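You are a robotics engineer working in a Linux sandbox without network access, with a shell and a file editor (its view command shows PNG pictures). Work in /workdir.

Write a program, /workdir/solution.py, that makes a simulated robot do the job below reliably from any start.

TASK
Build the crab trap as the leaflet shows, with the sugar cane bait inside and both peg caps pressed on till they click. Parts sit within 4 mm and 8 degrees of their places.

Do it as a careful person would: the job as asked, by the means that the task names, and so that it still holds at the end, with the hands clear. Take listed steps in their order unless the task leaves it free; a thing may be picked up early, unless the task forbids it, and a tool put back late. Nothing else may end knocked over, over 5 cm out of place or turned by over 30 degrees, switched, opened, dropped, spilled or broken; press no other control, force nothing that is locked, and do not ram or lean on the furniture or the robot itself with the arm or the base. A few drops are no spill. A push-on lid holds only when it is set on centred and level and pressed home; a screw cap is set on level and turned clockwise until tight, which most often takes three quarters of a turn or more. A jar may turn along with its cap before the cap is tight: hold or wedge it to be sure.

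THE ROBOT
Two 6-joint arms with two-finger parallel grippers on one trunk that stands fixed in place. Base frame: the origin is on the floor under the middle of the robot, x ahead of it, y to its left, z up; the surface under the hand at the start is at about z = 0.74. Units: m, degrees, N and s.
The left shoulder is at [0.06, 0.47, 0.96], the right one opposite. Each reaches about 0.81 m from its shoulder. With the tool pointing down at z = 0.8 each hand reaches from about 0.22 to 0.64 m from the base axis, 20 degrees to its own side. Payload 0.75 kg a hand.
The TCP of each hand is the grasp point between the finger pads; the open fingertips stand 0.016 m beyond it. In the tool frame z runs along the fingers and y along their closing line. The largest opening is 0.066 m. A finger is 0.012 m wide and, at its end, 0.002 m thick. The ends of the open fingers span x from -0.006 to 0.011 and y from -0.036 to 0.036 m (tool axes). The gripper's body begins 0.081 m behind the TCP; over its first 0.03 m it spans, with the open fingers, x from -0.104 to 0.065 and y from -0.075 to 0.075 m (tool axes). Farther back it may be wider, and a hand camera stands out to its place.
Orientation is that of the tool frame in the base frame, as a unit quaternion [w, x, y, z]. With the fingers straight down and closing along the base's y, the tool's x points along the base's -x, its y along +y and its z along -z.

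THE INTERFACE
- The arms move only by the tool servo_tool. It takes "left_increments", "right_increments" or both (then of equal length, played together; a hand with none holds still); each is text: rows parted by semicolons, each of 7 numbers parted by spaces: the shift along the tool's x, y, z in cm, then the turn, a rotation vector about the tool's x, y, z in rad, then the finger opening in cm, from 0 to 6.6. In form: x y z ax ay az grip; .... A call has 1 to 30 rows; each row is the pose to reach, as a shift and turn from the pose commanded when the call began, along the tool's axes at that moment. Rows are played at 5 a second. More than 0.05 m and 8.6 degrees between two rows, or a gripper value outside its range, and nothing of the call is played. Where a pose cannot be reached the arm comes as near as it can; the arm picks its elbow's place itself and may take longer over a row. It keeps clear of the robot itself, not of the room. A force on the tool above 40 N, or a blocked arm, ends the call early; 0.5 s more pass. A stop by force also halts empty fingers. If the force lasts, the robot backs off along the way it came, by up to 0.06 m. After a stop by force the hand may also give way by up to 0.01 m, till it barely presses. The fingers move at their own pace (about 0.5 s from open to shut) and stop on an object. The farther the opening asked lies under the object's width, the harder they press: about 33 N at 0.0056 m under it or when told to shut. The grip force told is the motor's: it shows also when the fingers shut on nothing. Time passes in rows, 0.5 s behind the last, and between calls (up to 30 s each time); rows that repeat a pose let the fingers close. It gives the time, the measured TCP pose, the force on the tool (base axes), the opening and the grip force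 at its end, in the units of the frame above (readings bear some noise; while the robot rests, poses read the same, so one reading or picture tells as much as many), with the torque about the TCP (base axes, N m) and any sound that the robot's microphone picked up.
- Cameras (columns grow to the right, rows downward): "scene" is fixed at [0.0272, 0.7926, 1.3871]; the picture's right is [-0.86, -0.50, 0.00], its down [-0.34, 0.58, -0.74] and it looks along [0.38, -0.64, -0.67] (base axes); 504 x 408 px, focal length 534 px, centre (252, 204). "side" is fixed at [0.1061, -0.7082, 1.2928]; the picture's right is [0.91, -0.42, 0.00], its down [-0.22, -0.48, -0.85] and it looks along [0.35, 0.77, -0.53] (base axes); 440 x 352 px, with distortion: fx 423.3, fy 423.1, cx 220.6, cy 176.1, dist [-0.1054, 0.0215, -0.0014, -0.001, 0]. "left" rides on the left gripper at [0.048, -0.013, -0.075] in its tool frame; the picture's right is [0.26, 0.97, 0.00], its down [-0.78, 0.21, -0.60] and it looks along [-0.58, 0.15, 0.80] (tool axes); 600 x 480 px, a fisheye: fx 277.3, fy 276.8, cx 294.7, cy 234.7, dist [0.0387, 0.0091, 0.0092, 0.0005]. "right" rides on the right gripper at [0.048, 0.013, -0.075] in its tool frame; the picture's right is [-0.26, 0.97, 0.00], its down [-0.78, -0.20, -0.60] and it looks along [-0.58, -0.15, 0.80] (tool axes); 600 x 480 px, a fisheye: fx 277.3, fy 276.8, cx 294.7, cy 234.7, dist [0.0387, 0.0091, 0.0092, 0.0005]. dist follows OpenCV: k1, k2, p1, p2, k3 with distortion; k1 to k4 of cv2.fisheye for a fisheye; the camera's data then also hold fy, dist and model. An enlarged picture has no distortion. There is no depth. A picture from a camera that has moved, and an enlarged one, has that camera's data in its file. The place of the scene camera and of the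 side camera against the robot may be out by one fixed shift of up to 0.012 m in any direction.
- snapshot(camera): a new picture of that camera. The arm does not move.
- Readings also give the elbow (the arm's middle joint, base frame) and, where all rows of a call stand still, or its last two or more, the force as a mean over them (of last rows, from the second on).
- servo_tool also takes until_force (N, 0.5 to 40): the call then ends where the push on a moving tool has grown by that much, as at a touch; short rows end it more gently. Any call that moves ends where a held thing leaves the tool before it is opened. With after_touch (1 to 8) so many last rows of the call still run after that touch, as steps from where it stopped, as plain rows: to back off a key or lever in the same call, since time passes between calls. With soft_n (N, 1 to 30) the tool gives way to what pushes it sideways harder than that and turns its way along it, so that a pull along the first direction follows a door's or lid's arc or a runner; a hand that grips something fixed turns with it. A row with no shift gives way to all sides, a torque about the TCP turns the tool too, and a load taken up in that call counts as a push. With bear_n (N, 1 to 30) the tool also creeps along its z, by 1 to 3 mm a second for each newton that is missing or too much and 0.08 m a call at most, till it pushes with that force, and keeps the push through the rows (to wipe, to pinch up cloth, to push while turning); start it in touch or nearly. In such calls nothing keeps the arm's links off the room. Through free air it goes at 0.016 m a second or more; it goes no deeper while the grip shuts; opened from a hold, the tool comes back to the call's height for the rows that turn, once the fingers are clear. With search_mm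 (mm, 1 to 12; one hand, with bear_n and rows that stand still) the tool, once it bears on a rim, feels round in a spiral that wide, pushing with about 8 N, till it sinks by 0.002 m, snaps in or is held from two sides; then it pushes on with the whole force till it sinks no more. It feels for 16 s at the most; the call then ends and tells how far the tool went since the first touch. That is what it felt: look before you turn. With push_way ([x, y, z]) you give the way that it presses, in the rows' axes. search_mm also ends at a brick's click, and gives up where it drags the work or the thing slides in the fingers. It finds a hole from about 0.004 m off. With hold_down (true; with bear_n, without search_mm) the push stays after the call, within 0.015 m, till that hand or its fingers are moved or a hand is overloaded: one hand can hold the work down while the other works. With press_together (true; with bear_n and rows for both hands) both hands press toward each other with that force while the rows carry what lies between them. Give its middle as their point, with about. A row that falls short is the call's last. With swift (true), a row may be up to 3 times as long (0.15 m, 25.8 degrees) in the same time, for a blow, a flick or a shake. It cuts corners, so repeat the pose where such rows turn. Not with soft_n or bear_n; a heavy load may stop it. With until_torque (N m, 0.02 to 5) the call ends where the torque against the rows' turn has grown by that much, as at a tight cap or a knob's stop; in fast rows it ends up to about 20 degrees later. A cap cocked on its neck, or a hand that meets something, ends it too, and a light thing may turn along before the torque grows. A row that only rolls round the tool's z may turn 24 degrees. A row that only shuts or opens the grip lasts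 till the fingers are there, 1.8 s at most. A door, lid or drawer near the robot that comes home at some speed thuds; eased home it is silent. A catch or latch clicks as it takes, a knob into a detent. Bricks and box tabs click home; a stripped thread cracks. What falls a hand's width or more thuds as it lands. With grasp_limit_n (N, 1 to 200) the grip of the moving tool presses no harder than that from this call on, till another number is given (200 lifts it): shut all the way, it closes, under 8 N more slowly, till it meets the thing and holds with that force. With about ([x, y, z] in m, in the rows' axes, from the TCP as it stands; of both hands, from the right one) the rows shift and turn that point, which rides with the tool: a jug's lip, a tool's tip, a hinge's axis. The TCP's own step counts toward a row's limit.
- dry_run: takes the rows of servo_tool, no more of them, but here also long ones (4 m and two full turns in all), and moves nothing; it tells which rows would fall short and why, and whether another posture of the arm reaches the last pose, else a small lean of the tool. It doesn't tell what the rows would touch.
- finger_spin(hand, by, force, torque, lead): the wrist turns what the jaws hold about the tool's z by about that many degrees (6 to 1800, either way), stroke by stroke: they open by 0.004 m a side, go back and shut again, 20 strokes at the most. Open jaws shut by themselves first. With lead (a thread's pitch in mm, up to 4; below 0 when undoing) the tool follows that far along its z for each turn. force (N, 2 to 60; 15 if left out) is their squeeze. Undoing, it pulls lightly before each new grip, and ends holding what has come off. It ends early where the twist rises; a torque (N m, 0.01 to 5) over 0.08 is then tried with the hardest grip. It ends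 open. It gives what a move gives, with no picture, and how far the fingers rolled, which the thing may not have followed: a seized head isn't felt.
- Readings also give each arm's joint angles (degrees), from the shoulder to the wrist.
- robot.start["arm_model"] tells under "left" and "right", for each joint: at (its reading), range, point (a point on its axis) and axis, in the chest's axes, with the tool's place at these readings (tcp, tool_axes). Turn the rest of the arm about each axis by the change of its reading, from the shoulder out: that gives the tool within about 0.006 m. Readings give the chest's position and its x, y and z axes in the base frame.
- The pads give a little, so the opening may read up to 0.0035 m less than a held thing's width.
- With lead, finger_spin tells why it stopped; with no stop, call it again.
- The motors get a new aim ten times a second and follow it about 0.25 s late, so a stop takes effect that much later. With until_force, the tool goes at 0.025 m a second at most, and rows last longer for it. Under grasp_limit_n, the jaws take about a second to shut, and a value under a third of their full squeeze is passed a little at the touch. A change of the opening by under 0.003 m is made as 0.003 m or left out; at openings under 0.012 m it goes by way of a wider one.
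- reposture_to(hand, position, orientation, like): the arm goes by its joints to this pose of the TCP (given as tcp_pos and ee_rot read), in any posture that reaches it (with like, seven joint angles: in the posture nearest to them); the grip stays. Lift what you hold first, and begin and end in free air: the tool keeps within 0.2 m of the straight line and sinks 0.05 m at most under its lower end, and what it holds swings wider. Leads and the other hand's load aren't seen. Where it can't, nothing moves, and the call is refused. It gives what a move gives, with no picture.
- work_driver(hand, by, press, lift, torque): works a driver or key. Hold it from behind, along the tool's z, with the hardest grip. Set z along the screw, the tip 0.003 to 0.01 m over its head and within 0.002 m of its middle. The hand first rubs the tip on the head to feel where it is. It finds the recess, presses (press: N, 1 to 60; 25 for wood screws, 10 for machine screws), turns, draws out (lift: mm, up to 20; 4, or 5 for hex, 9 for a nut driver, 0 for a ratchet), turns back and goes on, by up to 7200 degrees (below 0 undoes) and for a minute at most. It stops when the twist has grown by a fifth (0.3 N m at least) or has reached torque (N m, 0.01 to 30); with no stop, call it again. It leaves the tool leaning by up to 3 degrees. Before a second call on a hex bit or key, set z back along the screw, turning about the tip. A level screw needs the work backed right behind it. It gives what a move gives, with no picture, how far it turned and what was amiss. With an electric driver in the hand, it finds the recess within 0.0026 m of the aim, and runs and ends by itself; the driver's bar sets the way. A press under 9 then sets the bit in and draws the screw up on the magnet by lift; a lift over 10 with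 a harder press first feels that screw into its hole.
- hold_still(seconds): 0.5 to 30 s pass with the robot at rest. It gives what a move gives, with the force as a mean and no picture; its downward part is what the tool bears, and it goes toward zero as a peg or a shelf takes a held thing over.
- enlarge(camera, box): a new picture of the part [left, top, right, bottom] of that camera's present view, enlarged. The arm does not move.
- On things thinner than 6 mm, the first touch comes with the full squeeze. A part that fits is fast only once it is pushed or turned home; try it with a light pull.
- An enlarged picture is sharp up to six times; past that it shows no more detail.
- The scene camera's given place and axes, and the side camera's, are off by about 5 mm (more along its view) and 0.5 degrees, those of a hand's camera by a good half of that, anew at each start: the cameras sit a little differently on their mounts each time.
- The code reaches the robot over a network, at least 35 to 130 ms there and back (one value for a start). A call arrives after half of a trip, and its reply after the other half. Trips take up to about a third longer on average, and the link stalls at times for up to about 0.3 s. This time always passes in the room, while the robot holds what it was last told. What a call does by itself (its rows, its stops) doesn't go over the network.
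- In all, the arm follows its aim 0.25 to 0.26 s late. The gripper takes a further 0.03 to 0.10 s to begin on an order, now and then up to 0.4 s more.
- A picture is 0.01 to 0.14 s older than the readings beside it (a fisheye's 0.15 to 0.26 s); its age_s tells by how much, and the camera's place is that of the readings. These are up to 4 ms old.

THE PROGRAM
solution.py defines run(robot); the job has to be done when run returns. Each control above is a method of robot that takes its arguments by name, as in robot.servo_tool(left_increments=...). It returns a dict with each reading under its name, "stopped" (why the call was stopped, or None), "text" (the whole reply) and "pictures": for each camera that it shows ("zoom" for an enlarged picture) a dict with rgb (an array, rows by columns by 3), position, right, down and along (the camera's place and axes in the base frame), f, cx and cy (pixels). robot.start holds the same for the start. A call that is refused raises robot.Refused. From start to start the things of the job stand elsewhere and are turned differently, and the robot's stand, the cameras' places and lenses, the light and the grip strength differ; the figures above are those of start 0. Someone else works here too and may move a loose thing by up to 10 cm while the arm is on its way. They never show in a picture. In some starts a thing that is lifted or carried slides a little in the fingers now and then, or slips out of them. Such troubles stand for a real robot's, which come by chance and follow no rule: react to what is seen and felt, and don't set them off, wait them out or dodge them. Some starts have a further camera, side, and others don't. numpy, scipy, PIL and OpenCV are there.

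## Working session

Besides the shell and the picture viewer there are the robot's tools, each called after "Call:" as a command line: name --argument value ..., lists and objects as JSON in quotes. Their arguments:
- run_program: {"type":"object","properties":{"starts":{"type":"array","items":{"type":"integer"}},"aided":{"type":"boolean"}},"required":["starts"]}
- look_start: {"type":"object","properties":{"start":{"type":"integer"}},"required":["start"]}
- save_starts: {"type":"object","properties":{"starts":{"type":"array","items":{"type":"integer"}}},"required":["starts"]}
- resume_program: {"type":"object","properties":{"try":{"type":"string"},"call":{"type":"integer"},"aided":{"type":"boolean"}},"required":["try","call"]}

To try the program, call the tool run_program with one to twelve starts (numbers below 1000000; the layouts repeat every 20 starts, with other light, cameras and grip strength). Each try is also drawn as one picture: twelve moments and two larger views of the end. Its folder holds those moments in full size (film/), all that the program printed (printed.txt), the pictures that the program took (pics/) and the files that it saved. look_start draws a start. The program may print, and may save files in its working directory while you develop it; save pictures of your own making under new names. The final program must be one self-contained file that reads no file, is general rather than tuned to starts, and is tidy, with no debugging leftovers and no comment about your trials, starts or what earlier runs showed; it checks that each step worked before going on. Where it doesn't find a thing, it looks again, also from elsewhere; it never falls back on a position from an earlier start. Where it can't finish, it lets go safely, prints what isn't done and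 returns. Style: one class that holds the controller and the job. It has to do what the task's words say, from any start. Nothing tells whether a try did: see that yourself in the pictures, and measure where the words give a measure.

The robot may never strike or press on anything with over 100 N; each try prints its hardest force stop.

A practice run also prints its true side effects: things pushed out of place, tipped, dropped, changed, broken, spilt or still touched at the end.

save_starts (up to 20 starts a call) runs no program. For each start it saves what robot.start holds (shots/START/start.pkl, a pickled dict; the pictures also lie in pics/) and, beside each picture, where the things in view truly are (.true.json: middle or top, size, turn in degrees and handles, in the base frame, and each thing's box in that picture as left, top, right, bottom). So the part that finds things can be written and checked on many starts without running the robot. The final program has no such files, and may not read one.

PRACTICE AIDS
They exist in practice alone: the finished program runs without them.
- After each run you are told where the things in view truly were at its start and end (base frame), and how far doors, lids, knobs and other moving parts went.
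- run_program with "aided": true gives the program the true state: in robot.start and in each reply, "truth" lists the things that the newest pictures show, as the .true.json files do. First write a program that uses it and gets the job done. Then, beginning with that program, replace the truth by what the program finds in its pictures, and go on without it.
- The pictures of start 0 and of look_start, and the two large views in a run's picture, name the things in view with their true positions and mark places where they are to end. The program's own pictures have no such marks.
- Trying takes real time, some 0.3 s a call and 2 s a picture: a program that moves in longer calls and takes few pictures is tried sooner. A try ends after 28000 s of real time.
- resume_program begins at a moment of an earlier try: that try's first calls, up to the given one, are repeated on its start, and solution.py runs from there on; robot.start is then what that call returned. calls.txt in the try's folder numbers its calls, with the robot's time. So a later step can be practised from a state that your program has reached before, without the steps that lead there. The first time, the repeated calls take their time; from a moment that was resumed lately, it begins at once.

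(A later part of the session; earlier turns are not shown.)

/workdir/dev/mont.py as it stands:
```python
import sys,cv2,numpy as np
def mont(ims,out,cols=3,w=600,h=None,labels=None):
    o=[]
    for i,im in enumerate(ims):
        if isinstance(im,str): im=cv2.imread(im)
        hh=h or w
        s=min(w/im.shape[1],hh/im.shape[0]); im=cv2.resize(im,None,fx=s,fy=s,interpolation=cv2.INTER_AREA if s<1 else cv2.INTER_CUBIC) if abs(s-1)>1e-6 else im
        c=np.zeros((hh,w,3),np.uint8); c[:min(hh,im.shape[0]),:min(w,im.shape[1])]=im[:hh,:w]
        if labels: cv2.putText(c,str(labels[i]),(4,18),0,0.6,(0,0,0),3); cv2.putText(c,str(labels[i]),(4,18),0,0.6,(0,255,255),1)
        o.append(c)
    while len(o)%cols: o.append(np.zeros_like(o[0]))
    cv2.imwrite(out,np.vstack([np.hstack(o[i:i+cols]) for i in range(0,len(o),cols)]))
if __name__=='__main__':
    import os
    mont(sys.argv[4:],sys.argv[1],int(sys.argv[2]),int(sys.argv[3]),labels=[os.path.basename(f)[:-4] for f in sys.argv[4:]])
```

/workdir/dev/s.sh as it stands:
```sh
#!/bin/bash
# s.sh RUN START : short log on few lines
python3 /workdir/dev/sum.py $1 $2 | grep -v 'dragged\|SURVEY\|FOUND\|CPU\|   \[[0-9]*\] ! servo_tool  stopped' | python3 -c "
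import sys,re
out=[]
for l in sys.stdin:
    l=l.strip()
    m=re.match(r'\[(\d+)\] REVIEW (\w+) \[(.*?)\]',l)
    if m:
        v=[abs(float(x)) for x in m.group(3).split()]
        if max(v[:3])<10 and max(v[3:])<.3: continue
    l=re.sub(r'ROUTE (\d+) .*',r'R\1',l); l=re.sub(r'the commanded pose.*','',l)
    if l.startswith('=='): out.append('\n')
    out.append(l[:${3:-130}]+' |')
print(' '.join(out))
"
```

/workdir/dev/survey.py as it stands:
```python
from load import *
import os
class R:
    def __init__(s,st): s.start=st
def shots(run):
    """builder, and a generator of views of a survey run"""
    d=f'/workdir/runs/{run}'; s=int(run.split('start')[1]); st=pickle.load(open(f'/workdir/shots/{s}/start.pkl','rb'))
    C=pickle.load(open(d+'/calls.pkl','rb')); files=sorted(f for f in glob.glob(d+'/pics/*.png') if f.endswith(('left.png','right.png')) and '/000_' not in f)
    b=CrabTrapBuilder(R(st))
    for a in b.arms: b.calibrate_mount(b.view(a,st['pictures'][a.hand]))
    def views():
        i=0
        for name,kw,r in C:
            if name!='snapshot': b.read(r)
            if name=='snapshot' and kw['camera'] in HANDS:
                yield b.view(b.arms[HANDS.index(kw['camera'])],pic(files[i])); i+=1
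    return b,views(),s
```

Call:
run_program --starts '[110,102,108,113,111,103]' --aided true

```text
start 110: the program ran to its end; ended at 729 s after 566 calls; force stops 0; side effects: none; picture: runs/031_start110/film.png
truly, at the start (base frame, m): trap frame middle [0.365, -0.082, 0.806], turned -6.0 degrees; sugar cane bait middle [0.459, 0.046, 0.76], turned 165.0 degrees; side board middle [0.338, -0.335, 0.785], turned -90.0 degrees; side board middle [0.4, -0.335, 0.785], turned -90.0 degrees; wire grille middle [0.462, -0.277, 0.785], turned 0.0 degrees; trap roof middle [0.441, 0.196, 0.753], turned -90.0 degrees; drop door middle [0.462, -0.393, 0.818], turned 0.0 degrees; lever rest middle [0.25, 0.085, 0.771], turned 4.0 degrees; trap lever middle [0.337, 0.221, 0.764], turned -90.0 degrees; trigger stick middle [0.28, 0.177, 0.807], turned -90.0 degrees; peg cap middle [0.345, 0.023, 0.75], turned -111.0 degrees; peg cap middle [0.213, 0.298, 0.75], turned -28.0 degrees; crab trap leaflet middle [0.619, 0.157, 0.873], turned -90.0 degrees; hummingbird feeder leaflet middle [0.621, -0.267, 0.873], turned 90.0 degrees; mainsail middle [0.517, -0.727, 0.851], turned 90.0 degrees
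truly, at the end (base frame, m): trap frame middle [0.333, -0.057, 0.806], turned -22.0 degrees; sugar cane bait middle [0.275, -0.033, 0.776], turned 102.0 degrees; side board middle [0.351, -0.014, 0.793], turned -22.0 degrees; side board middle [0.315, -0.101, 0.793], turned 158.0 degrees; wire grille middle [0.229, -0.015, 0.793], turned -22.0 degrees; trap roof middle [0.32, -0.052, 0.844], turned -22.0 degrees; drop door middle [0.437, -0.099, 0.826], turned -22.0 degrees; lever rest middle [0.332, -0.058, 0.868], turned 158.0 degrees; trap lever middle [0.361, -0.068, 0.888], turned -22.0 degrees; trigger stick middle [0.276, -0.034, 0.856], turned -27.0 degrees; peg cap middle [0.211, -0.059, 0.851], turned -92.0 degrees; peg cap middle [0.247, 0.028, 0.851], turned -80.0 degrees; brass thumb nut middle [0.297, 0.45, 0.757], turned -90.0 degrees; brass thumb nut middle [0.35, 0.45, 0.757], turned -90.0 degrees; cover batten middle [0.372, 0.522, 0.763], turned 0.0 degrees; brass thumb nut middle [0.403, 0.45, 0.757], turned -90.0 degrees

start 102: the program ran to its end; ended at 802 s after 586 calls; force stops 0; side effects: none; picture: runs/031_start102/film.png
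truly, at the start (base frame, m): trap frame middle [0.561, 0.034, 0.806], turned -94.0 degrees; sugar cane bait middle [0.427, 0.066, 0.76], turned 60.0 degrees; side board middle [0.488, -0.235, 0.785], turned -90.0 degrees; side board middle [0.55, -0.235, 0.785], turned -90.0 degrees; wire grille middle [0.612, -0.177, 0.785], turned 0.0 degrees; trap roof middle [0.592, 0.345, 0.753], turned -90.0 degrees; drop door middle [0.612, -0.293, 0.818], turned 0.0 degrees; lever rest middle [0.436, 0.416, 0.779], turned 83.0 degrees; trap lever middle [0.491, 0.287, 0.764], turned -94.0 degrees; trigger stick middle [0.43, 0.277, 0.807], turned -90.0 degrees; peg cap middle [0.375, 0.315, 0.75], turned -13.0 degrees; peg cap middle [0.393, 0.132, 0.75], turned 166.0 degrees
truly, at the end (base frame, m): trap frame middle [0.46, 0.006, 0.806], turned -25.0 degrees; sugar cane bait middle [0.404, 0.033, 0.776], turned -157.0 degrees; side board middle [0.44, -0.036, 0.793], turned -25.0 degrees; side board middle [0.48, 0.05, 0.793], turned 155.0 degrees; wire grille middle [0.359, 0.053, 0.793], turned -25.0 degrees; trap roof middle [0.447, 0.013, 0.844], turned -25.0 degrees; drop door middle [0.562, -0.04, 0.826], turned -25.0 degrees; lever rest middle [0.46, 0.008, 0.868], turned 155.0 degrees; trap lever middle [0.487, -0.006, 0.888], turned -26.0 degrees; trigger stick middle [0.404, 0.035, 0.856], turned -111.0 degrees; peg cap middle [0.378, 0.096, 0.851], turned -60.0 degrees; peg cap middle [0.339, 0.011, 0.851], turned 150.0 degrees; brass thumb nut middle [0.447, 0.55, 0.757], turned -90.0 degrees; brass thumb nut middle [0.5, 0.55, 0.757], turned -90.0 degrees; cover batten middle [0.522, 0.622, 0.763], turned 0.0 degrees; brass thumb nut middle [0.553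, 0.55, 0.757], turned -90.0 degrees

start 108: the program ran to its end; ended at 1020 s after 717 calls; force stops 0; side effects: none; picture: runs/031_start108/film.png
truly, at the start (base frame, m): trap frame middle [0.51, 0.146, 0.806], turned -84.0 degrees; sugar cane bait middle [0.377, 0.147, 0.76], turned -23.0 degrees; side board middle [0.438, -0.135, 0.785], turned -90.0 degrees; side board middle [0.5, -0.135, 0.785], turned -90.0 degrees; wire grille middle [0.562, -0.077, 0.785], turned 0.0 degrees; trap roof middle [0.54, 0.423, 0.753], turned -90.0 degrees; drop door middle [0.562, -0.193, 0.818], turned 0.0 degrees; lever rest middle [0.317, 0.285, 0.771], turned -149.0 degrees; trap lever middle [0.436, 0.419, 0.764], turned -90.0 degrees; trigger stick middle [0.38, 0.377, 0.807], turned -90.0 degrees; peg cap middle [0.328, 0.392, 0.75], turned -52.0 degrees; peg cap middle [0.434, 0.56, 0.75], turned 8.0 degrees; crab trap leaflet middle [0.719, 0.357, 0.873], turned -90.0 degrees; hummingbird feeder leaflet middle [0.721, -0.067, 0.873], turned 90.0 degrees
truly, at the end (base frame, m): trap frame middle [0.398, 0.131, 0.806], turned -37.0 degrees; sugar cane bait middle [0.347, 0.168, 0.776], turned -12.0 degrees; side board middle [0.369, 0.093, 0.793], turned -37.0 degrees; side board middle [0.425, 0.169, 0.793], turned 143.0 degrees; wire grille middle [0.307, 0.197, 0.793], turned -37.0 degrees; trap roof middle [0.386, 0.139, 0.844], turned -37.0 degrees; drop door middle [0.488, 0.064, 0.826], turned -37.0 degrees; lever rest middle [0.397, 0.131, 0.868], turned -37.0 degrees; trap lever middle [0.422, 0.113, 0.888], turned -36.0 degrees; trigger stick middle [0.347, 0.169, 0.855], turned -135.0 degrees; peg cap middle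 [0.336, 0.235, 0.851], turned -1.0 degrees; peg cap middle [0.28, 0.16, 0.851], turned -88.0 degrees; brass thumb nut middle [0.397, 0.65, 0.757], turned -90.0 degrees; mainsail middle [0.616, -0.527, 0.851], turned 90.0 degrees; brass thumb nut middle [0.45, 0.65, 0.757], turned -90.0 degrees; brass thumb nut middle [0.503, 0.65, 0.757], turned -90.0 degrees

start 113: the program ran to its end; ended at 183 s after 72 calls; force stops 0; side effects: none; picture: runs/031_start113/film.png
truly, at the start (base frame, m): trap frame middle [0.382, 0.04, 0.806], turned 58.0 degrees; sugar cane bait middle [0.214, 0.408, 0.76], turned 57.0 degrees; side board middle [0.338, -0.235, 0.785], turned -90.0 degrees; side board middle [0.4, -0.235, 0.785], turned -90.0 degrees; wire grille middle [0.462, -0.177, 0.785], turned 0.0 degrees; trap roof middle [0.44, 0.323, 0.753], turned -90.0 degrees; drop door middle [0.462, -0.293, 0.818], turned 0.0 degrees; lever rest middle [0.207, 0.24, 0.771], turned 146.0 degrees; trap lever middle [0.336, 0.319, 0.764], turned -90.0 degrees; trigger stick middle [0.28, 0.277, 0.807], turned -90.0 degrees; peg cap middle [0.229, 0.126, 0.75], turned 161.0 degrees; peg cap middle [0.225, 0.172, 0.75], turned 98.0 degrees; crab trap leaflet middle [0.619, 0.257, 0.873], turned -90.0 degrees; hummingbird feeder leaflet middle [0.621, -0.167, 0.873], turned 90.0 degrees
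truly, at the end (base frame, m): trap frame middle [0.382, 0.04, 0.806], turned 58.0 degrees; sugar cane bait middle [0.214, 0.408, 0.76], turned 57.0 degrees; side board middle [0.338, -0.235, 0.785], turned -90.0 degrees; side board middle [0.4, -0.235, 0.785], turned -90.0 degrees; wire grille middle [0.462, -0.177, 0.785], turned 0.0 degrees; trap roof middle [0.44, 0.323, 0.753], turned -90.0 degrees; drop door middle [0.462, -0.293, 0.818], turned 0.0 degrees; lever rest middle [0.207, 0.24, 0.771], turned 146.0 degrees; trap lever middle [0.336, 0.319, 0.764], turned -90.0 degrees; trigger stick middle [0.28, 0.277, 0.807], turned -90.0 degrees; peg cap middle [0.229, 0.126, 0.75], turned 161.0 degrees; peg cap middle [0.225, 0.172, 0.75], turned 98.0 degrees; brass thumb nut middle [0.297, 0.55, 0.757], turned -90.0 degrees; brass thumb nut middle [0.35, 0.55, 0.757], turned -90.0 degrees; mainsail middle [0.516, -0.627, 0.851], turned 90.0 degrees; brass thumb nut middle [0.403, 0.55, 0.757], turned -90.0 degrees

start 111: the program ran to its end; ended at 773 s after 534 calls; force stops 0; side effects: none; picture: runs/031_start111/film.png
truly, at the start (base frame, m): trap frame middle [0.315, 0.061, 0.806], turned 80.0 degrees; sugar cane bait middle [0.232, 0.308, 0.76], turned 156.0 degrees; side board middle [0.338, -0.235, 0.785], turned -90.0 degrees; side board middle [0.4, -0.235, 0.785], turned -90.0 degrees; wire grille middle [0.462, -0.177, 0.785], turned 0.0 degrees; trap roof middle [0.44, 0.323, 0.753], turned -90.0 degrees; drop door middle [0.462, -0.293, 0.818], turned 0.0 degrees; lever rest middle [0.342, 0.456, 0.771], turned -168.0 degrees; trap lever middle [0.336, 0.319, 0.764], turned -90.0 degrees; trigger stick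 middle [0.28, 0.277, 0.807], turned -90.0 degrees; peg cap middle [0.225, 0.361, 0.75], turned -69.0 degrees; peg cap middle [0.457, 0.134, 0.75], turned 33.0 degrees; hummingbird feeder leaflet middle [0.621, -0.167, 0.873], turned 90.0 degrees; crab trap leaflet middle [0.619, 0.257, 0.873], turned -90.0 degrees
truly, at the end (base frame, m): trap frame middle [0.34, 0.0, 0.806], turned -13.0 degrees; sugar cane bait middle [0.28, 0.015, 0.776], turned 25.0 degrees; side board middle [0.329, -0.045, 0.793], turned -13.0 degrees; side board middle [0.35, 0.046, 0.793], turned -14.0 degrees; wire grille middle [0.231, 0.026, 0.793], turned -14.0 degrees; trap roof middle [0.327, 0.003, 0.844], turned -13.0 degrees; drop door middle [0.45, -0.025, 0.826], turned -13.0 degrees; lever rest middle [0.34, 0.0, 0.868], turned 167.0 degrees; trap lever middle [0.372, -0.007, 0.888], turned -13.0 degrees; trigger stick middle [0.282, 0.015, 0.855], turned -25.0 degrees; peg cap middle [0.22, -0.019, 0.851], turned -128.0 degrees; peg cap middle [0.242, 0.072, 0.851], turned -19.0 degrees; brass thumb nut middle [0.297, 0.55, 0.757], turned -90.0 degrees; mainsail middle [0.516, -0.627, 0.851], turned 90.0 degrees; brass thumb nut middle [0.35, 0.55, 0.757], turned -90.0 degrees; brass thumb nut middle [0.403, 0.55, 0.757], turned -90.0 degrees

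start 103: the program ran to its end; ended at 776 s after 577 calls; force stops 0; side effects: none; picture: runs/031_start103/film.png
truly, at the start (base frame, m): trap frame middle [0.377, 0.099, 0.806], turned -81.0 degrees; sugar cane bait middle [0.275, 0.531, 0.76], turned 87.0 degrees; side board middle [0.338, -0.185, 0.785], turned -90.0 degrees; side board middle [0.4, -0.185, 0.785], turned -90.0 degrees; wire grille middle [0.462, -0.127, 0.785], turned 0.0 degrees; trap roof middle [0.44, 0.373, 0.753], turned -90.0 degrees; drop door middle [0.462, -0.243, 0.818], turned 0.0 degrees; lever rest middle [0.309, 0.278, 0.779], turned 69.0 degrees; trap lever middle [0.22, 0.514, 0.746], turned 87.0 degrees; trigger stick middle [0.28, 0.327, 0.807], turned -90.0 degrees; peg cap middle [0.422, 0.54, 0.75], turned -176.0 degrees; peg cap middle [0.233, 0.173, 0.75], turned 64.0 degrees; hummingbird feeder leaflet middle [0.621, -0.117, 0.873], turned 90.0 degrees; crab trap leaflet middle [0.619, 0.307, 0.873], turned -90.0 degrees; mainsail middle [0.517, -0.577, 0.851], turned 90.0 degrees
truly, at the end (base frame, m): trap frame middle [0.332, 0.015, 0.806], turned -4.0 degrees; sugar cane bait middle [0.269, 0.019, 0.776], turned -12.0 degrees; side board middle [0.329, -0.032, 0.793], turned 176.0 degrees; side board middle [0.335, 0.062, 0.793], turned -4.0 degrees; wire grille middle [0.22, 0.022, 0.793], turned -4.0 degrees; trap roof middle [0.319, 0.015, 0.844], turned -4.0 degrees; drop door middle [0.444, 0.008, 0.826], turned -4.0 degrees; lever rest middle [0.332, 0.015, 0.868], turned 177.0 degrees; trap lever middle [0.362, 0.014, 0.888], turned -3.0 degrees; trigger stick middle [0.269, 0.019, 0.855], turned -87.0 degrees; peg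 cap middle [0.217, -0.025, 0.851], turned 17.0 degrees; peg cap middle [0.223, 0.069, 0.851], turned 147.0 degrees; mainsail middle [0.517, -0.577, 0.851], turned 90.0 degrees; brass thumb nut middle [0.297, 0.6, 0.757], turned -90.0 degrees; brass thumb nut middle [0.35, 0.6, 0.757], turned -90.0 degrees; brass thumb nut middle [0.403, 0.6, 0.757], turned -90.0 degrees
```

```bash
cd /workdir; for s in 110 102 108 113 111 103; do bash dev/s.sh 031 $s 150; done; python3 dev/errs.py 031
```

```text
 == 031_start110 | 32 bait l2 r5 ok | [63] R5 | 77 board r1 r7 r7 ok | 130 board r2 r6 r6 ok | 180 grille r1 r5 {204 trap 473 0.59/0.6/1} r7 ok | 229 roof l2 {234 trap 84 0.56/1.0/0} r5 {255 trap 60 0.58/1.0/3} ok | 264 cap l4 r5 snap p6 ok | 298 cap l5 took [-0.9 -1 -1.8 2.9 -0.1 10.5] r7 p6 snap p12 ok | 331 door r5 r7 ok | 370 rest l6 r7 ok | 406 lever l3 r7 r5 r8 r7 {481 trap 232 0.55/1.0/35} r4 ok | 495 stick l3 took [-0.6 -0.3 0 1.8 -0.2 6.8] r7 r11 ok | [565] FINAL | The crab trap is built. |

 == 031_start102 | 13 bait l2 r8 ok | [45] R16 | [45] ASIDE cap left [361.7 178.6] 4.16 | [86] R1 | 86 board r1 r7 r6 ok | 133 board r1 r7 r7 ok | [186] R9 | [204] R20 | [225] R10 | 245 grille r7 took [0.2 -2.7 -1 0.3 -0.1 -0.3] r6 r8 ok | 296 roof l2 r6 {325 trap 80 0.56/1.0/2} {328 trap 80 0.56/1.0/1} ok | 333 cap l3 r8 p6 snap p12 ok | 369 cap l3 r7 snap p6 ok | 404 door r6 r5 ok | 438 rest l2 r8 ok | 483 lever l4 r7 ok | 521 stick l3 r5 r7 ok | [585] FINAL stick[-0.9 0 1 -2.1 -0.6 0] | The crab trap is built. |

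 == 031_start108 | 25 bait l1 r8 ok | [58] R20 | 89 board r1 r6 r6 r16 ok | 153 board r7 r8 r5 slid[2 -3.2 0.8] ok | [207] R37 | [231] R24 | [244] R7 | [259] R1 | 259 grille r8 r6 r7 ok | 310 roof l2 r6 ok | 341 cap l4 r7 p6 snap p12 ok | [375] ASIDE cap left [544.4 540.7] 7.25 | [390] ASIDE cap left [346.8 -113.7] 15.32 | 405 cap r3 r6 p6 snap p12 ok | [439] R10 | [453] R9 | [464] R11 | [476] R11 | [487] R10 | [498] R11 | [510] R10 | [524] R5 | [535] R1 | 535 door r7 r6 ok | 572 rest l7 r7 ok | 610 lever l2 r7 r5 ok | 651 stick l2 took [0.3 -0.2 -1.3 -0.1 -0.2 -6.8] r7 r7 | [705] CENTRE [1.4 0.1 1.2] | ok | [716] FINAL | The crab trap is built. |

 == 031_start113 | Stopped, because not found: board, rest. Not fitted: bait, board, board, grille, roof, cap, cap, door, rest, lever, stick. |

 == 031_start111 | 15 bait l2 r8 {49 trap 540 0.59/0.7/0} slid[0.5 0.1 -4.3] ok | [50] R12 | [64] R9 | [77] R6 | {89 trap 408 0.58/0.4/1} | 93 board r2 r4 | r6 ok | 135 board r2 r9 r11 {187 trap 274 0.56/1.0/1} ok | [193] R4 | 207 grille r1 r9 {233 trap 497 0.58/0.7/1} {236 trap 484 0.59/0.7/1} r7 {249 trap 444 0.59/0.7/2} ok | 261 roof l2 r5 ok | 291 cap l3 r7 p6 snap p12 ok | 325 cap l5 r6 snap p6 ok | 360 door r6 r6 ok | 396 rest l1 | r8 ok | 432 lever l2 r7 r1 ok | 470 stick l2 r8 r7 ok | [533] FINAL | The crab trap is built. |

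 == 031_start103 | 13 bait l1 took [-0.2 0 0.6 0 -0.1 -8.1] r6 ok | [47] R12 | [59] R11 | {66 trap 539 0.54/0.6/10} | [70] R10 | 89 board r2 r5 r6 r7 ok | 148 board r3 r6 r6 ok | 199 grille r1 {204 trap 204 0.51/0.9/1} r6 r7 ok | 247 roof l2 r6 ok | 280 cap l3 r7 p6 snap p12 ok | 313 cap l3 {318 trap 80 0.56/1.0/1} took [0.3 0.5 -0.5 -0.2 0 -10.4] r7 p6 p12 snap p18 ok | [347] R8 | [360] R9 | [371] R1 | 371 door r7 r7 ok | 407 rest l2 r7 ok | [448] ASIDE lever left [437.4 390] 16.02 | 465 lever l3 r9 r2 ok | 507 stick l2 r6 r6 | [565] CENTRE [-0.7 -0.4 0.9] | ok | [576] FINAL | The crab trap is built. |
031_start102 stick[-1.   2.6  1.5]/3
031_start103 
031_start108 
031_start110 
031_start111 stick[2.1 1.6 0.5]/0
bait 5 mean [-0.6  0.2  0.5  0. ] sd [0.5 0.8 0.  0. ] max 1.6
board1 5 mean [-0.2  0.1  0.5  0. ] sd [0.3 0.6 0.  0. ] max 1.2
board0 5 mean [-0.4 -0.1  0.5  0. ] sd [0.6 0.6 0.  0. ] max 1.5
grille 5 mean [ 0.4 -0.4  0.5  0. ] sd [0.3 1.  0.  0. ] max 2.1
roof 5 mean [-0.5 -0.2 -0.2  0. ] sd [0.7 0.6 0.  0. ] max 1.6
door 5 mean [-0.1  0.7  1.   0. ] sd [0.3 0.5 0.  0. ] max 1.8
rest 5 mean [-0.4 -0.  -0.7  0. ] sd [0.4 1.  0.  0. ] max 2.1
lever 5 mean [-0.6  0.5 -0.5  0. ] sd [1.2 0.3 0.  0. ] max 1.8
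stick 5 mean [-0.2  0.7  0.9  1.2] sd [1.4 1.2 0.5 1.5] max 3.2
cap0 5 mean [ 0.4 -0.5  0.2  0. ] sd [0.4 0.8 0.  0. ] max 1.5
cap1 5 mean [0.3 0.1 0.2 0. ] sd [0.4 0.9 0.  0. ] max 1.7
```

```bash
cd /workdir && grep -v '^$' runs/031_start113/printed.txt | cut -c1-330 | head -80; ls runs/031_start113/look_*
```

```text
[5] LOOK l fingers 224 0.79/1.0/2 fingers 224 0.76/1.0/3 
[5] LOOK l  
[5] SURVEY missing ['tray', 'frame', 'roof', 'rack', 'board', 'board', 'door', 'grille', 'lever', 'stick', 'rest', 'bait', 'cap', 'cap']
[7] LOOK l  
[7] LOOK l <tray 0.74/209> 
[7] SURVEY missing ['tray', 'frame', 'roof', 'rack', 'board', 'board', 'door', 'grille', 'lever', 'stick', 'rest', 'bait', 'cap', 'cap']
[10] LOOK r  
[10] LOOK r <tray 0.65/267 0.65/268> 
[10] SURVEY missing ['tray', 'frame', 'roof', 'rack', 'board', 'board', 'door', 'grille', 'lever', 'stick', 'rest', 'bait', 'cap', 'cap']
[12] LOOK r  
[12] LOOK r  
[12] SURVEY missing ['tray', 'frame', 'roof', 'rack', 'board', 'board', 'door', 'grille', 'lever', 'stick', 'rest', 'bait', 'cap', 'cap']
[15] LOOK l  
[15] LOOK l <tray 0.89/275 0.89/275> <lever 1.07/118 1.05/131> <stick 1.03/42 1.03/42> <bait 0.98/17> <cap 0.84/18 0.83/18> <cap 0.83/18 0.83/18> 
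[15] SURVEY missing ['frame', 'roof', 'rack', 'board', 'board', 'door', 'grille', 'rest', 'cap', 'cap']
[17] LOOK l  
[17] LOOK l <roof 1.04/328 1.04/326> <cap 0.74/14 0.73/14> <cap 0.74/14 0.74/14> 
[17] SURVEY missing ['frame', 'rack', 'board', 'board', 'door', 'grille', 'rest', 'cap', 'cap']
[19] LOOK l lever 116 0.66/1.0/1 (w 116 0.67/0) bait 25 0.56/0.9/1 (w 25 0.63/0) <roof 0.93/174 0.93/174> <lever 0.98/116 0.97/116> <stick 0.95/40 0.95/40> <bait 0.79/25 0.79/25> 
[19] LOOK l <frame 0.87/438 0.87/438> <rack 0.79/129 0.79/128> <grille 0.85/65 0.67/62> <rest 0.90/36 0.89/36> <cap 1.05/18 1.05/18> <cap 0.78/14 0.78/14> 
[19] SURVEY missing ['board', 'board', 'door', 'cap']
[21] LOOK l tray 117 0.65/0.8/19 (w 116 0.66/4) roof 19 0.47/1.0/0!! (w 16 0.83/1) <lever 0.97/88 0.97/88> 
[21] LOOK l  
[21] SURVEY missing ['board', 'board', 'door', 'cap']
[24] REVIEW cap [-0.7 0.4 0 0 0 0] 0.98
[24] LOOK r frame 312 0.72/0.7/2 rack 403 0.62/0.8/25 (w 398 0.63/1) tray 118 0.61/0.9/2 (w 113 0.68/1) roof 127 0.67/1.0/49!! (w 128 0.77/1) stick 10 0.54/0.6/0 (w 10 0.54/0) grille 72 0.34/0.0/1!! (w 74 0.36/1) rest 10 0.53/0.9/0 (w 12 0.65/1) cap 18 0.62/1.0/1 (w 18 0.69/0) <frame 0.83/311 0.83/311> <roof 0.95/127 0.95/128> <
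[24] LOOK r <cap 1.03/17 1.02/17> 
[24] SURVEY missing ['board', 'board', 'door']
[27] LOOK l frame 164 0.70/1.0/0 <roof 1.03/323 1.03/323> <lever 0.98/100 0.98/100> 
[27] LOOK l  
[27] SURVEY missing ['board', 'board', 'door']
[29] LOOK l frame 369 0.71/0.9/4 rack 84 0.65/0.9/8 (w 100 0.68/0) <frame 0.87/369 0.76/365> <roof 1.04/282 1.04/282> <lever 1.08/136 1.08/136> <stick 0.92/55 0.92/55> 
[29] LOOK l  
[29] SURVEY missing ['board', 'board', 'door']
[32] LOOK r frame 427 0.71/0.8/7 rack 681 0.55/0.8/16 (w 690 0.47/1) grille 72 0.67/0.0/2!! (w 71 0.66/2) <frame 0.87/426 0.87/426> <grille 0.67/98 0.65/100> 
[32] LOOK r <board 0.97/81 0.97/81> <door 0.95/72 0.95/71> 
[32] SURVEY missing ['board']
[34] LOOK r frame 304 0.68/0.8/3 (w 304 0.68/2) rack 393 0.63/0.8/15 (w 550 0.54/4) grille 100 0.41/0.1/1!! (w 103 0.40/0) <frame 0.83/309 0.83/310> <board 0.93/77 0.93/77> <door 0.99/91 0.99/91> 
[34] LOOK r  
[34] SURVEY missing ['board']
[37] LOOK l frame 511 0.70/0.8/10 rack 266 0.56/0.6/3 (w 245 0.58/1) tray 156 0.47/1.0/1!! (w 155 0.60/5) roof 165 0.57/1.0/1 (w 164 0.54/2) grille 85 0.43/0.1/1!! (w 86 0.43/1) rest 53 0.57/0.1/0!! (w 54 0.56/0) bait 14 0.44/1.0/0!! (w 14 0.50/0) <frame 0.90/510 0.90/510> <roof 0.78/168 0.74/165> <board 0.85/66 0.85/66> <lever 
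[37] LOOK l <rest 0.56/53 0.55/53> 
[37] SURVEY missing ['board', 'rest']
[39] LOOK l frame 343 0.72/0.8/7 rack 34 0.64/0.9/0 (w 33 0.74/0) tray 201 0.42/0.9/3!! (w 211 0.57/1) roof 207 0.67/1.0/3 (w 207 0.69/1) bait 19 0.58/0.4/1 (w 20 0.60/0) cap 12 0.57/0.8/0 (w 13 0.54/0) cap 14 0.57/0.7/0 (w 14 0.58/0) <frame 0.89/341 0.89/341> <roof 0.93/208 0.92/206> <lever 1.03/120 1.03/120> <stick 0.92/59 0.9
[39] LOOK l  
[39] SURVEY missing ['board', 'rest']
[41] REVIEW frame [0.1 -0.2 0 0 0 0] 0.80
[41] LOOK l frame 278 0.64/0.8/1 (w 292 0.66/0) rack 80 0.57/0.8/1 (w 76 0.68/1) tray 243 0.67/0.9/37 (w 243 0.71/1) bait 23 0.60/0.7/2 (w 23 0.74/0) <frame 0.80/293 0.79/340> <roof 0.95/236 0.95/235> <lever 1.02/111 1.02/111> <stick 1.00/36 1.00/36> <bait 0.61/28L> 
[41] LOOK l  
[41] SURVEY missing ['board', 'rest']
[43] REVIEW roof [1.2 -0.5 0 0 0 0] 0.91
[43] LOOK l frame 429 0.67/0.8/3 (w 428 0.67/1) tray 187 0.62/0.9/3 (w 188 0.67/3) roof 157 0.64/1.0/2 (w 156 0.70/1) lever 87 0.62/0.9/1 (w 89 0.64/0) grille 69 0.44/0.0/0!! (w 70 0.45/2) bait 21 0.62/0.7/1 (w 21 0.65/0) cap 17 0.66/0.9/0 (w 17 0.70/0) cap 17 0.62/1.0/0 (w 17 0.64/0) <frame 0.87/457 0.86/428> <roof 0.91/156 0.9
[43] LOOK l <rest 0.80/43 0.66/44> 
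[43] SURVEY missing ['board', 'rest']
[46] LOOK r frame 334 0.72/0.8/1 rack 525 0.66/0.8/9 (w 525 0.65/5) grille 83 0.48/0.1/1!! (w 82 0.47/1) <frame 0.89/334 0.80/290> <board 0.98/82 0.98/82> <door 0.96/72 0.96/72> <grille 0.75/77 0.74/77> 
[46] LOOK r  
[46] SURVEY missing ['board', 'rest']
[49] LOOK l frame 243 0.72/0.9/2 tray 232 0.56/0.9/3 (w 230 0.66/2) bait 33 0.63/0.7/1 (w 33 0.67/0) <roof 0.92/144 0.92/141> <lever 0.99/113 0.99/114> <stick 0.97/59 0.97/59> <bait 0.79/34L 0.76/37L> <cap 1.01/22 1.01/22> <cap 0.99/24 0.99/24> 
[49] LOOK l  
[49] SURVEY missing ['board', 'rest']
[51] LOOK l frame 93 0.68/1.0/1 (w 260 0.73/0) cap 17 0.62/0.9/0 (w 17 0.63/0) <roof 0.89/171 0.76/177> <lever 1.01/124 1.00/124> <stick 0.92/40 0.92/40> <cap 1.00/17 1.00/17> <cap 0.90/17 0.90/17> 
[51] LOOK l <rest 0.92/34 0.90/34> 
[51] SURVEY missing ['board']
[53] LOOK l frame 435 0.66/0.9/1 (w 435 0.66/1) rack 168 0.67/0.8/1 (w 153 0.69/1) grille 21 0.58/0.1/1!! (w 20 0.62/1) rest 36 0.65/0.7/0 (w 36 0.66/0) <frame 0.85/435 0.77/419> <roof 0.92/174 0.92/174> <lever 1.00/117 1.00/117> <stick 0.93/40 0.93/40> <rest 0.88/36 0.86/36> <bait 0.79/25 0.79/25> <cap 1.04/18 1.04/18> <cap 1.0
[53] LOOK l  
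[53] SURVEY missing ['board']
[56] REVIEW lever [0.4 3.2 0 0 0 0] 0.96
[56] LOOK r frame 296 0.70/0.7/1 rack 359 0.65/0.8/1 (w 357 0.66/0) tray 122 0.56/1.0/1 (w 115 0.74/1) stick 11 0.55/0.8/0 grille 78 0.44/0.1/0!! (w 78 0.43/1) rest 13 0.52/0.8/0 (w 13 0.62/0) <frame 0.81/295 0.81/295> <roof 0.93/114 0.93/113> <lever 0.96/42 0.95/43> <grille 0.69/69 0.68/69> <cap 0.97/18 0.97/18> <cap 1.05/18 1.
[56] LOOK r  
[56] SURVEY missing ['board']
[59] LOOK l frame 160 0.71/1.0/0 <roof 1.03/323 1.03/323> <lever 0.96/97 0.96/95> 
[59] LOOK l  
[59] SURVEY missing ['board']
[61] LOOK l frame 359 0.71/0.9/2 rack 83 0.59/0.9/3 (w 85 0.55/1) tray 194 0.55/1.0/3 (w 192 0.69/1) <frame 0.87/363 0.87/361> <roof 1.04/286 1.04/286> <lever 1.09/138 1.09/138> <stick 0.94/54 0.94/54> 
[61] LOOK l  
[61] SURVEY missing ['board']
[64] LOOK r frame 437 0.71/0.8/3 rack 536 0.66/0.9/7 (w 536 0.66/1) grille 67 0.66/0.0/4!! (w 67 0.67/4) <frame 0.87/440 0.87/440> <board 0.96/79 0.96/79> <door 0.96/72 0.96/72> <grille 0.68/91 0.64/98> 
[64] LOOK r  
[64] SURVEY missing ['board']
[66] LOOK r frame 301 0.66/0.8/2 (w 283 0.67/1) rack 456 0.65/0.8/6 (w 403 0.64/0) grille 100 0.39/0.1/1!! (w 90 0.45/3) <frame 0.83/283 0.75/292> <board 0.94/79 0.94/79> <door 1.02/91 1.01/91> 
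runs/031_start113/look_0005.jpg
runs/031_start113/look_0007.jpg
runs/031_start113/look_0010.jpg
runs/031_start113/look_0012.jpg
runs/031_start113/look_0015.jpg
runs/031_start113/look_0017.jpg
runs/031_start113/look_0019.jpg
runs/031_start113/look_0021.jpg
runs/031_start113/look_0024.jpg
runs/031_start113/look_0027.jpg
runs/031_start113/look_0029.jpg
runs/031_start113/look_0032.jpg
runs/031_start113/look_0034.jpg
runs/031_start113/look_0037.jpg
runs/031_start113/look_0039.jpg
runs/031_start113/look_0041.jpg
runs/031_start113/look_0043.jpg
runs/031_start113/look_0046.jpg
runs/031_start113/look_0049.jpg
runs/031_start113/look_0051.jpg
runs/031_start113/look_0053.jpg
runs/031_start113/look_0056.jpg
runs/031_start113/look_0059.jpg
runs/031_start113/look_0061.jpg
runs/031_start113/look_0064.jpg
runs/031_start113/look_0066.jpg
runs/031_start113/look_0069.jpg
runs/031_start113/look_0071.jpg
```

```bash
cd /workdir && R=runs/031_start113; python3 dev/mont.py /tmp/m.jpg 2 900 $R/look_0005.jpg $R/look_0007.jpg $R/look_0019.jpg $R/look_0032.jpg; ls $R/pics | head; cat dev/again.py; cat dev/t_find.py; cat dev/t_find.sh
```

```text
000_left.json
000_left.png
000_right.json
000_right.png
000_scene.json
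000_scene.png
000_side.json
000_side.png
006_left.json
006_left.png
"""Replays a recorded run offline: again(run) gives a builder whose robot answers from the record."""
from load import *
class End(Exception): pass
class Tape:
    class Refused(Exception): pass
    def __init__(s,run,upto=10**9):
        s.d=d=f'/workdir/runs/{run}'; s.C=pickle.load(open(d+'/calls.pkl','rb')); s.n=0; s.upto=upto
        k=int(run.split('start')[1])
        s.files=sorted((f for f in glob.glob(d+'/pics/*.png') if f.endswith(('left.png','right.png')) and '/000_' not in f),key=lambda f:int(f.split('/')[-1].split('_')[0]))
        s.shot={i+1:f for i,f in zip([i for i,c in enumerate(s.C) if c[0]=='snapshot'],s.files)}
        try: s.start=pickle.load(open(d+'/start.pkl','rb'))
        except OSError: s.start=dict(s.C[0][2])
        s.start['pictures']={h:pic(f'{d}/pics/000_{h}.png') for h in HANDS}
    def __getattr__(s,name):
        def call(**kw):
            if s.n>=min(s.upto,len(s.C)): raise End()
            n,k,r=s.C[s.n]; s.n+=1
            if n!=name: raise End('diverged at %d'%s.n)
            if n=='snapshot': r={**r,'pictures':{k['camera']:pic(s.shot[s.n])}}
            return r
        return call
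def view_at(b,run,n):
    """the view of call n, with the arm's readings of that time"""
    t=Tape(run); b.read(next(r for name,k,r in t.C[:n][::-1] if name!='snapshot'))
    return b.view(b.arms[HANDS.index(t.C[n-1][1]['camera'])],pic(t.shot[n]))
from survey import *
ORDER=[4,3,1,0,6,5,2]
def truth_err(k0,P,shape,L,d):
    c=apply(P,shape.middle); best=None
    for k,T,u in L:
        if k!=k0: continue
        tc=np.array(u['centre'])*1000 if u else apply(T,shape.middle); e=c-tc-d
        per={'rest':180}.get(k,180 if k in PLATES else 360)
        yaw=0 if k in ROUND else (heading(P)-heading(T)+per/2)%per-per/2
        lying=(u is not None and u['tilt']>45); 
        if best is None or length(e)<best[0]: best=(length(e),e,yaw,lying!=(P[2,2]<.7))
    return best
ALL=[]
for s in map(int,sys.argv[1:]):
    b,views,_=shots('018_start%d'%s); L=layout(s); V=[]
    for v in views: V.append((v,dict(b.reply)))
    log=[]; t0=time.time(); out=[]
    def note(tag,*a):
        if tag=='spot':
            for f in a[2]: e=truth_err(a[1].kind,f.place,a[1].shape,L,0); ALL.append((a[1].kind,e[0]<30,abs(e[2])<20 and not e[3],f.merit,f.edges,f.colour,f.count,s,n,f is a[2][0]))
            if a[2]: log.append((a[1].kind,a[2][0].merit))
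        if tag=='review' and length(a[1][:3])>8: out.append('REV %s %s'%(a[0],a[1].round(1)))
    b.note=note
    for n,i in enumerate(ORDER):
        v,r=V[i]; b.read(r); known=list(b.things); seen=b.study(v,known); log.clear()
        for t,ok in zip(known,seen):
            if ok is False: out.append('!%s%d'%(t.kind,n))
            if ok is not None and t.kind not in STANDS+PLATES: b.review(v,t)
        b.discover(v)
        for t in b.things:
            if t not in known: out.append('%s%d'%(t.kind[:4],n))
        if not b.missing() and n>=3: break
    print(s,'%.0fs'%(time.time()-t0),n+1,'views;',' '.join(out),'MISSING',b.missing())
    if b.things:
        t=b.things[0]; d=truth_err(t.kind,t.pose,t.shape,L,0)[1]*(1,1,0); print('    shift',d,[(t.kind,e[1].round(),round(e[2]),bool(e[3])) for t in b.things for e in [truth_err(t.kind,t.pose,t.shape,L,d)] if e[0]>8 or abs(e[2])>6 or e[3]])
pickle.dump(ALL,open('/tmp/all_%s.pkl'%sys.argv[1],'wb'))
(python3 dev/t_find.py 40 41 42 43 44 > /tmp/a.txt 2>&1 &  python3 dev/t_find.py 45 46 47 48 49 > /tmp/b.txt 2>&1; wait); cat /tmp/a.txt /tmp/b.txt
python3 - <<'F'
import pickle,numpy as np
A=pickle.load(open('/tmp/all_40.pkl','rb'))+pickle.load(open('/tmp/all_45.pkl','rb'))
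for k in sorted({a[0] for a in A}):
    t=[a[3] for a in A if a[0]==k and a[1] and a[2] and a[9]]; w=sorted([(round(a[3],2),a[7],a[8]) for a in A if a[0]==k and a[1] and not a[2] and a[9]])[-3:]; f=sorted([(round(a[3],2),a[7],a[8]) for a in A if a[0]==k and not a[1]])[-3:]
    print(k,len(t),np.percentile(t,(0,20,50)).round(2) if t else '','turned',[tuple(map(float,x)) for x in w],'false',[tuple(map(float,x)) for x in f])
F
```

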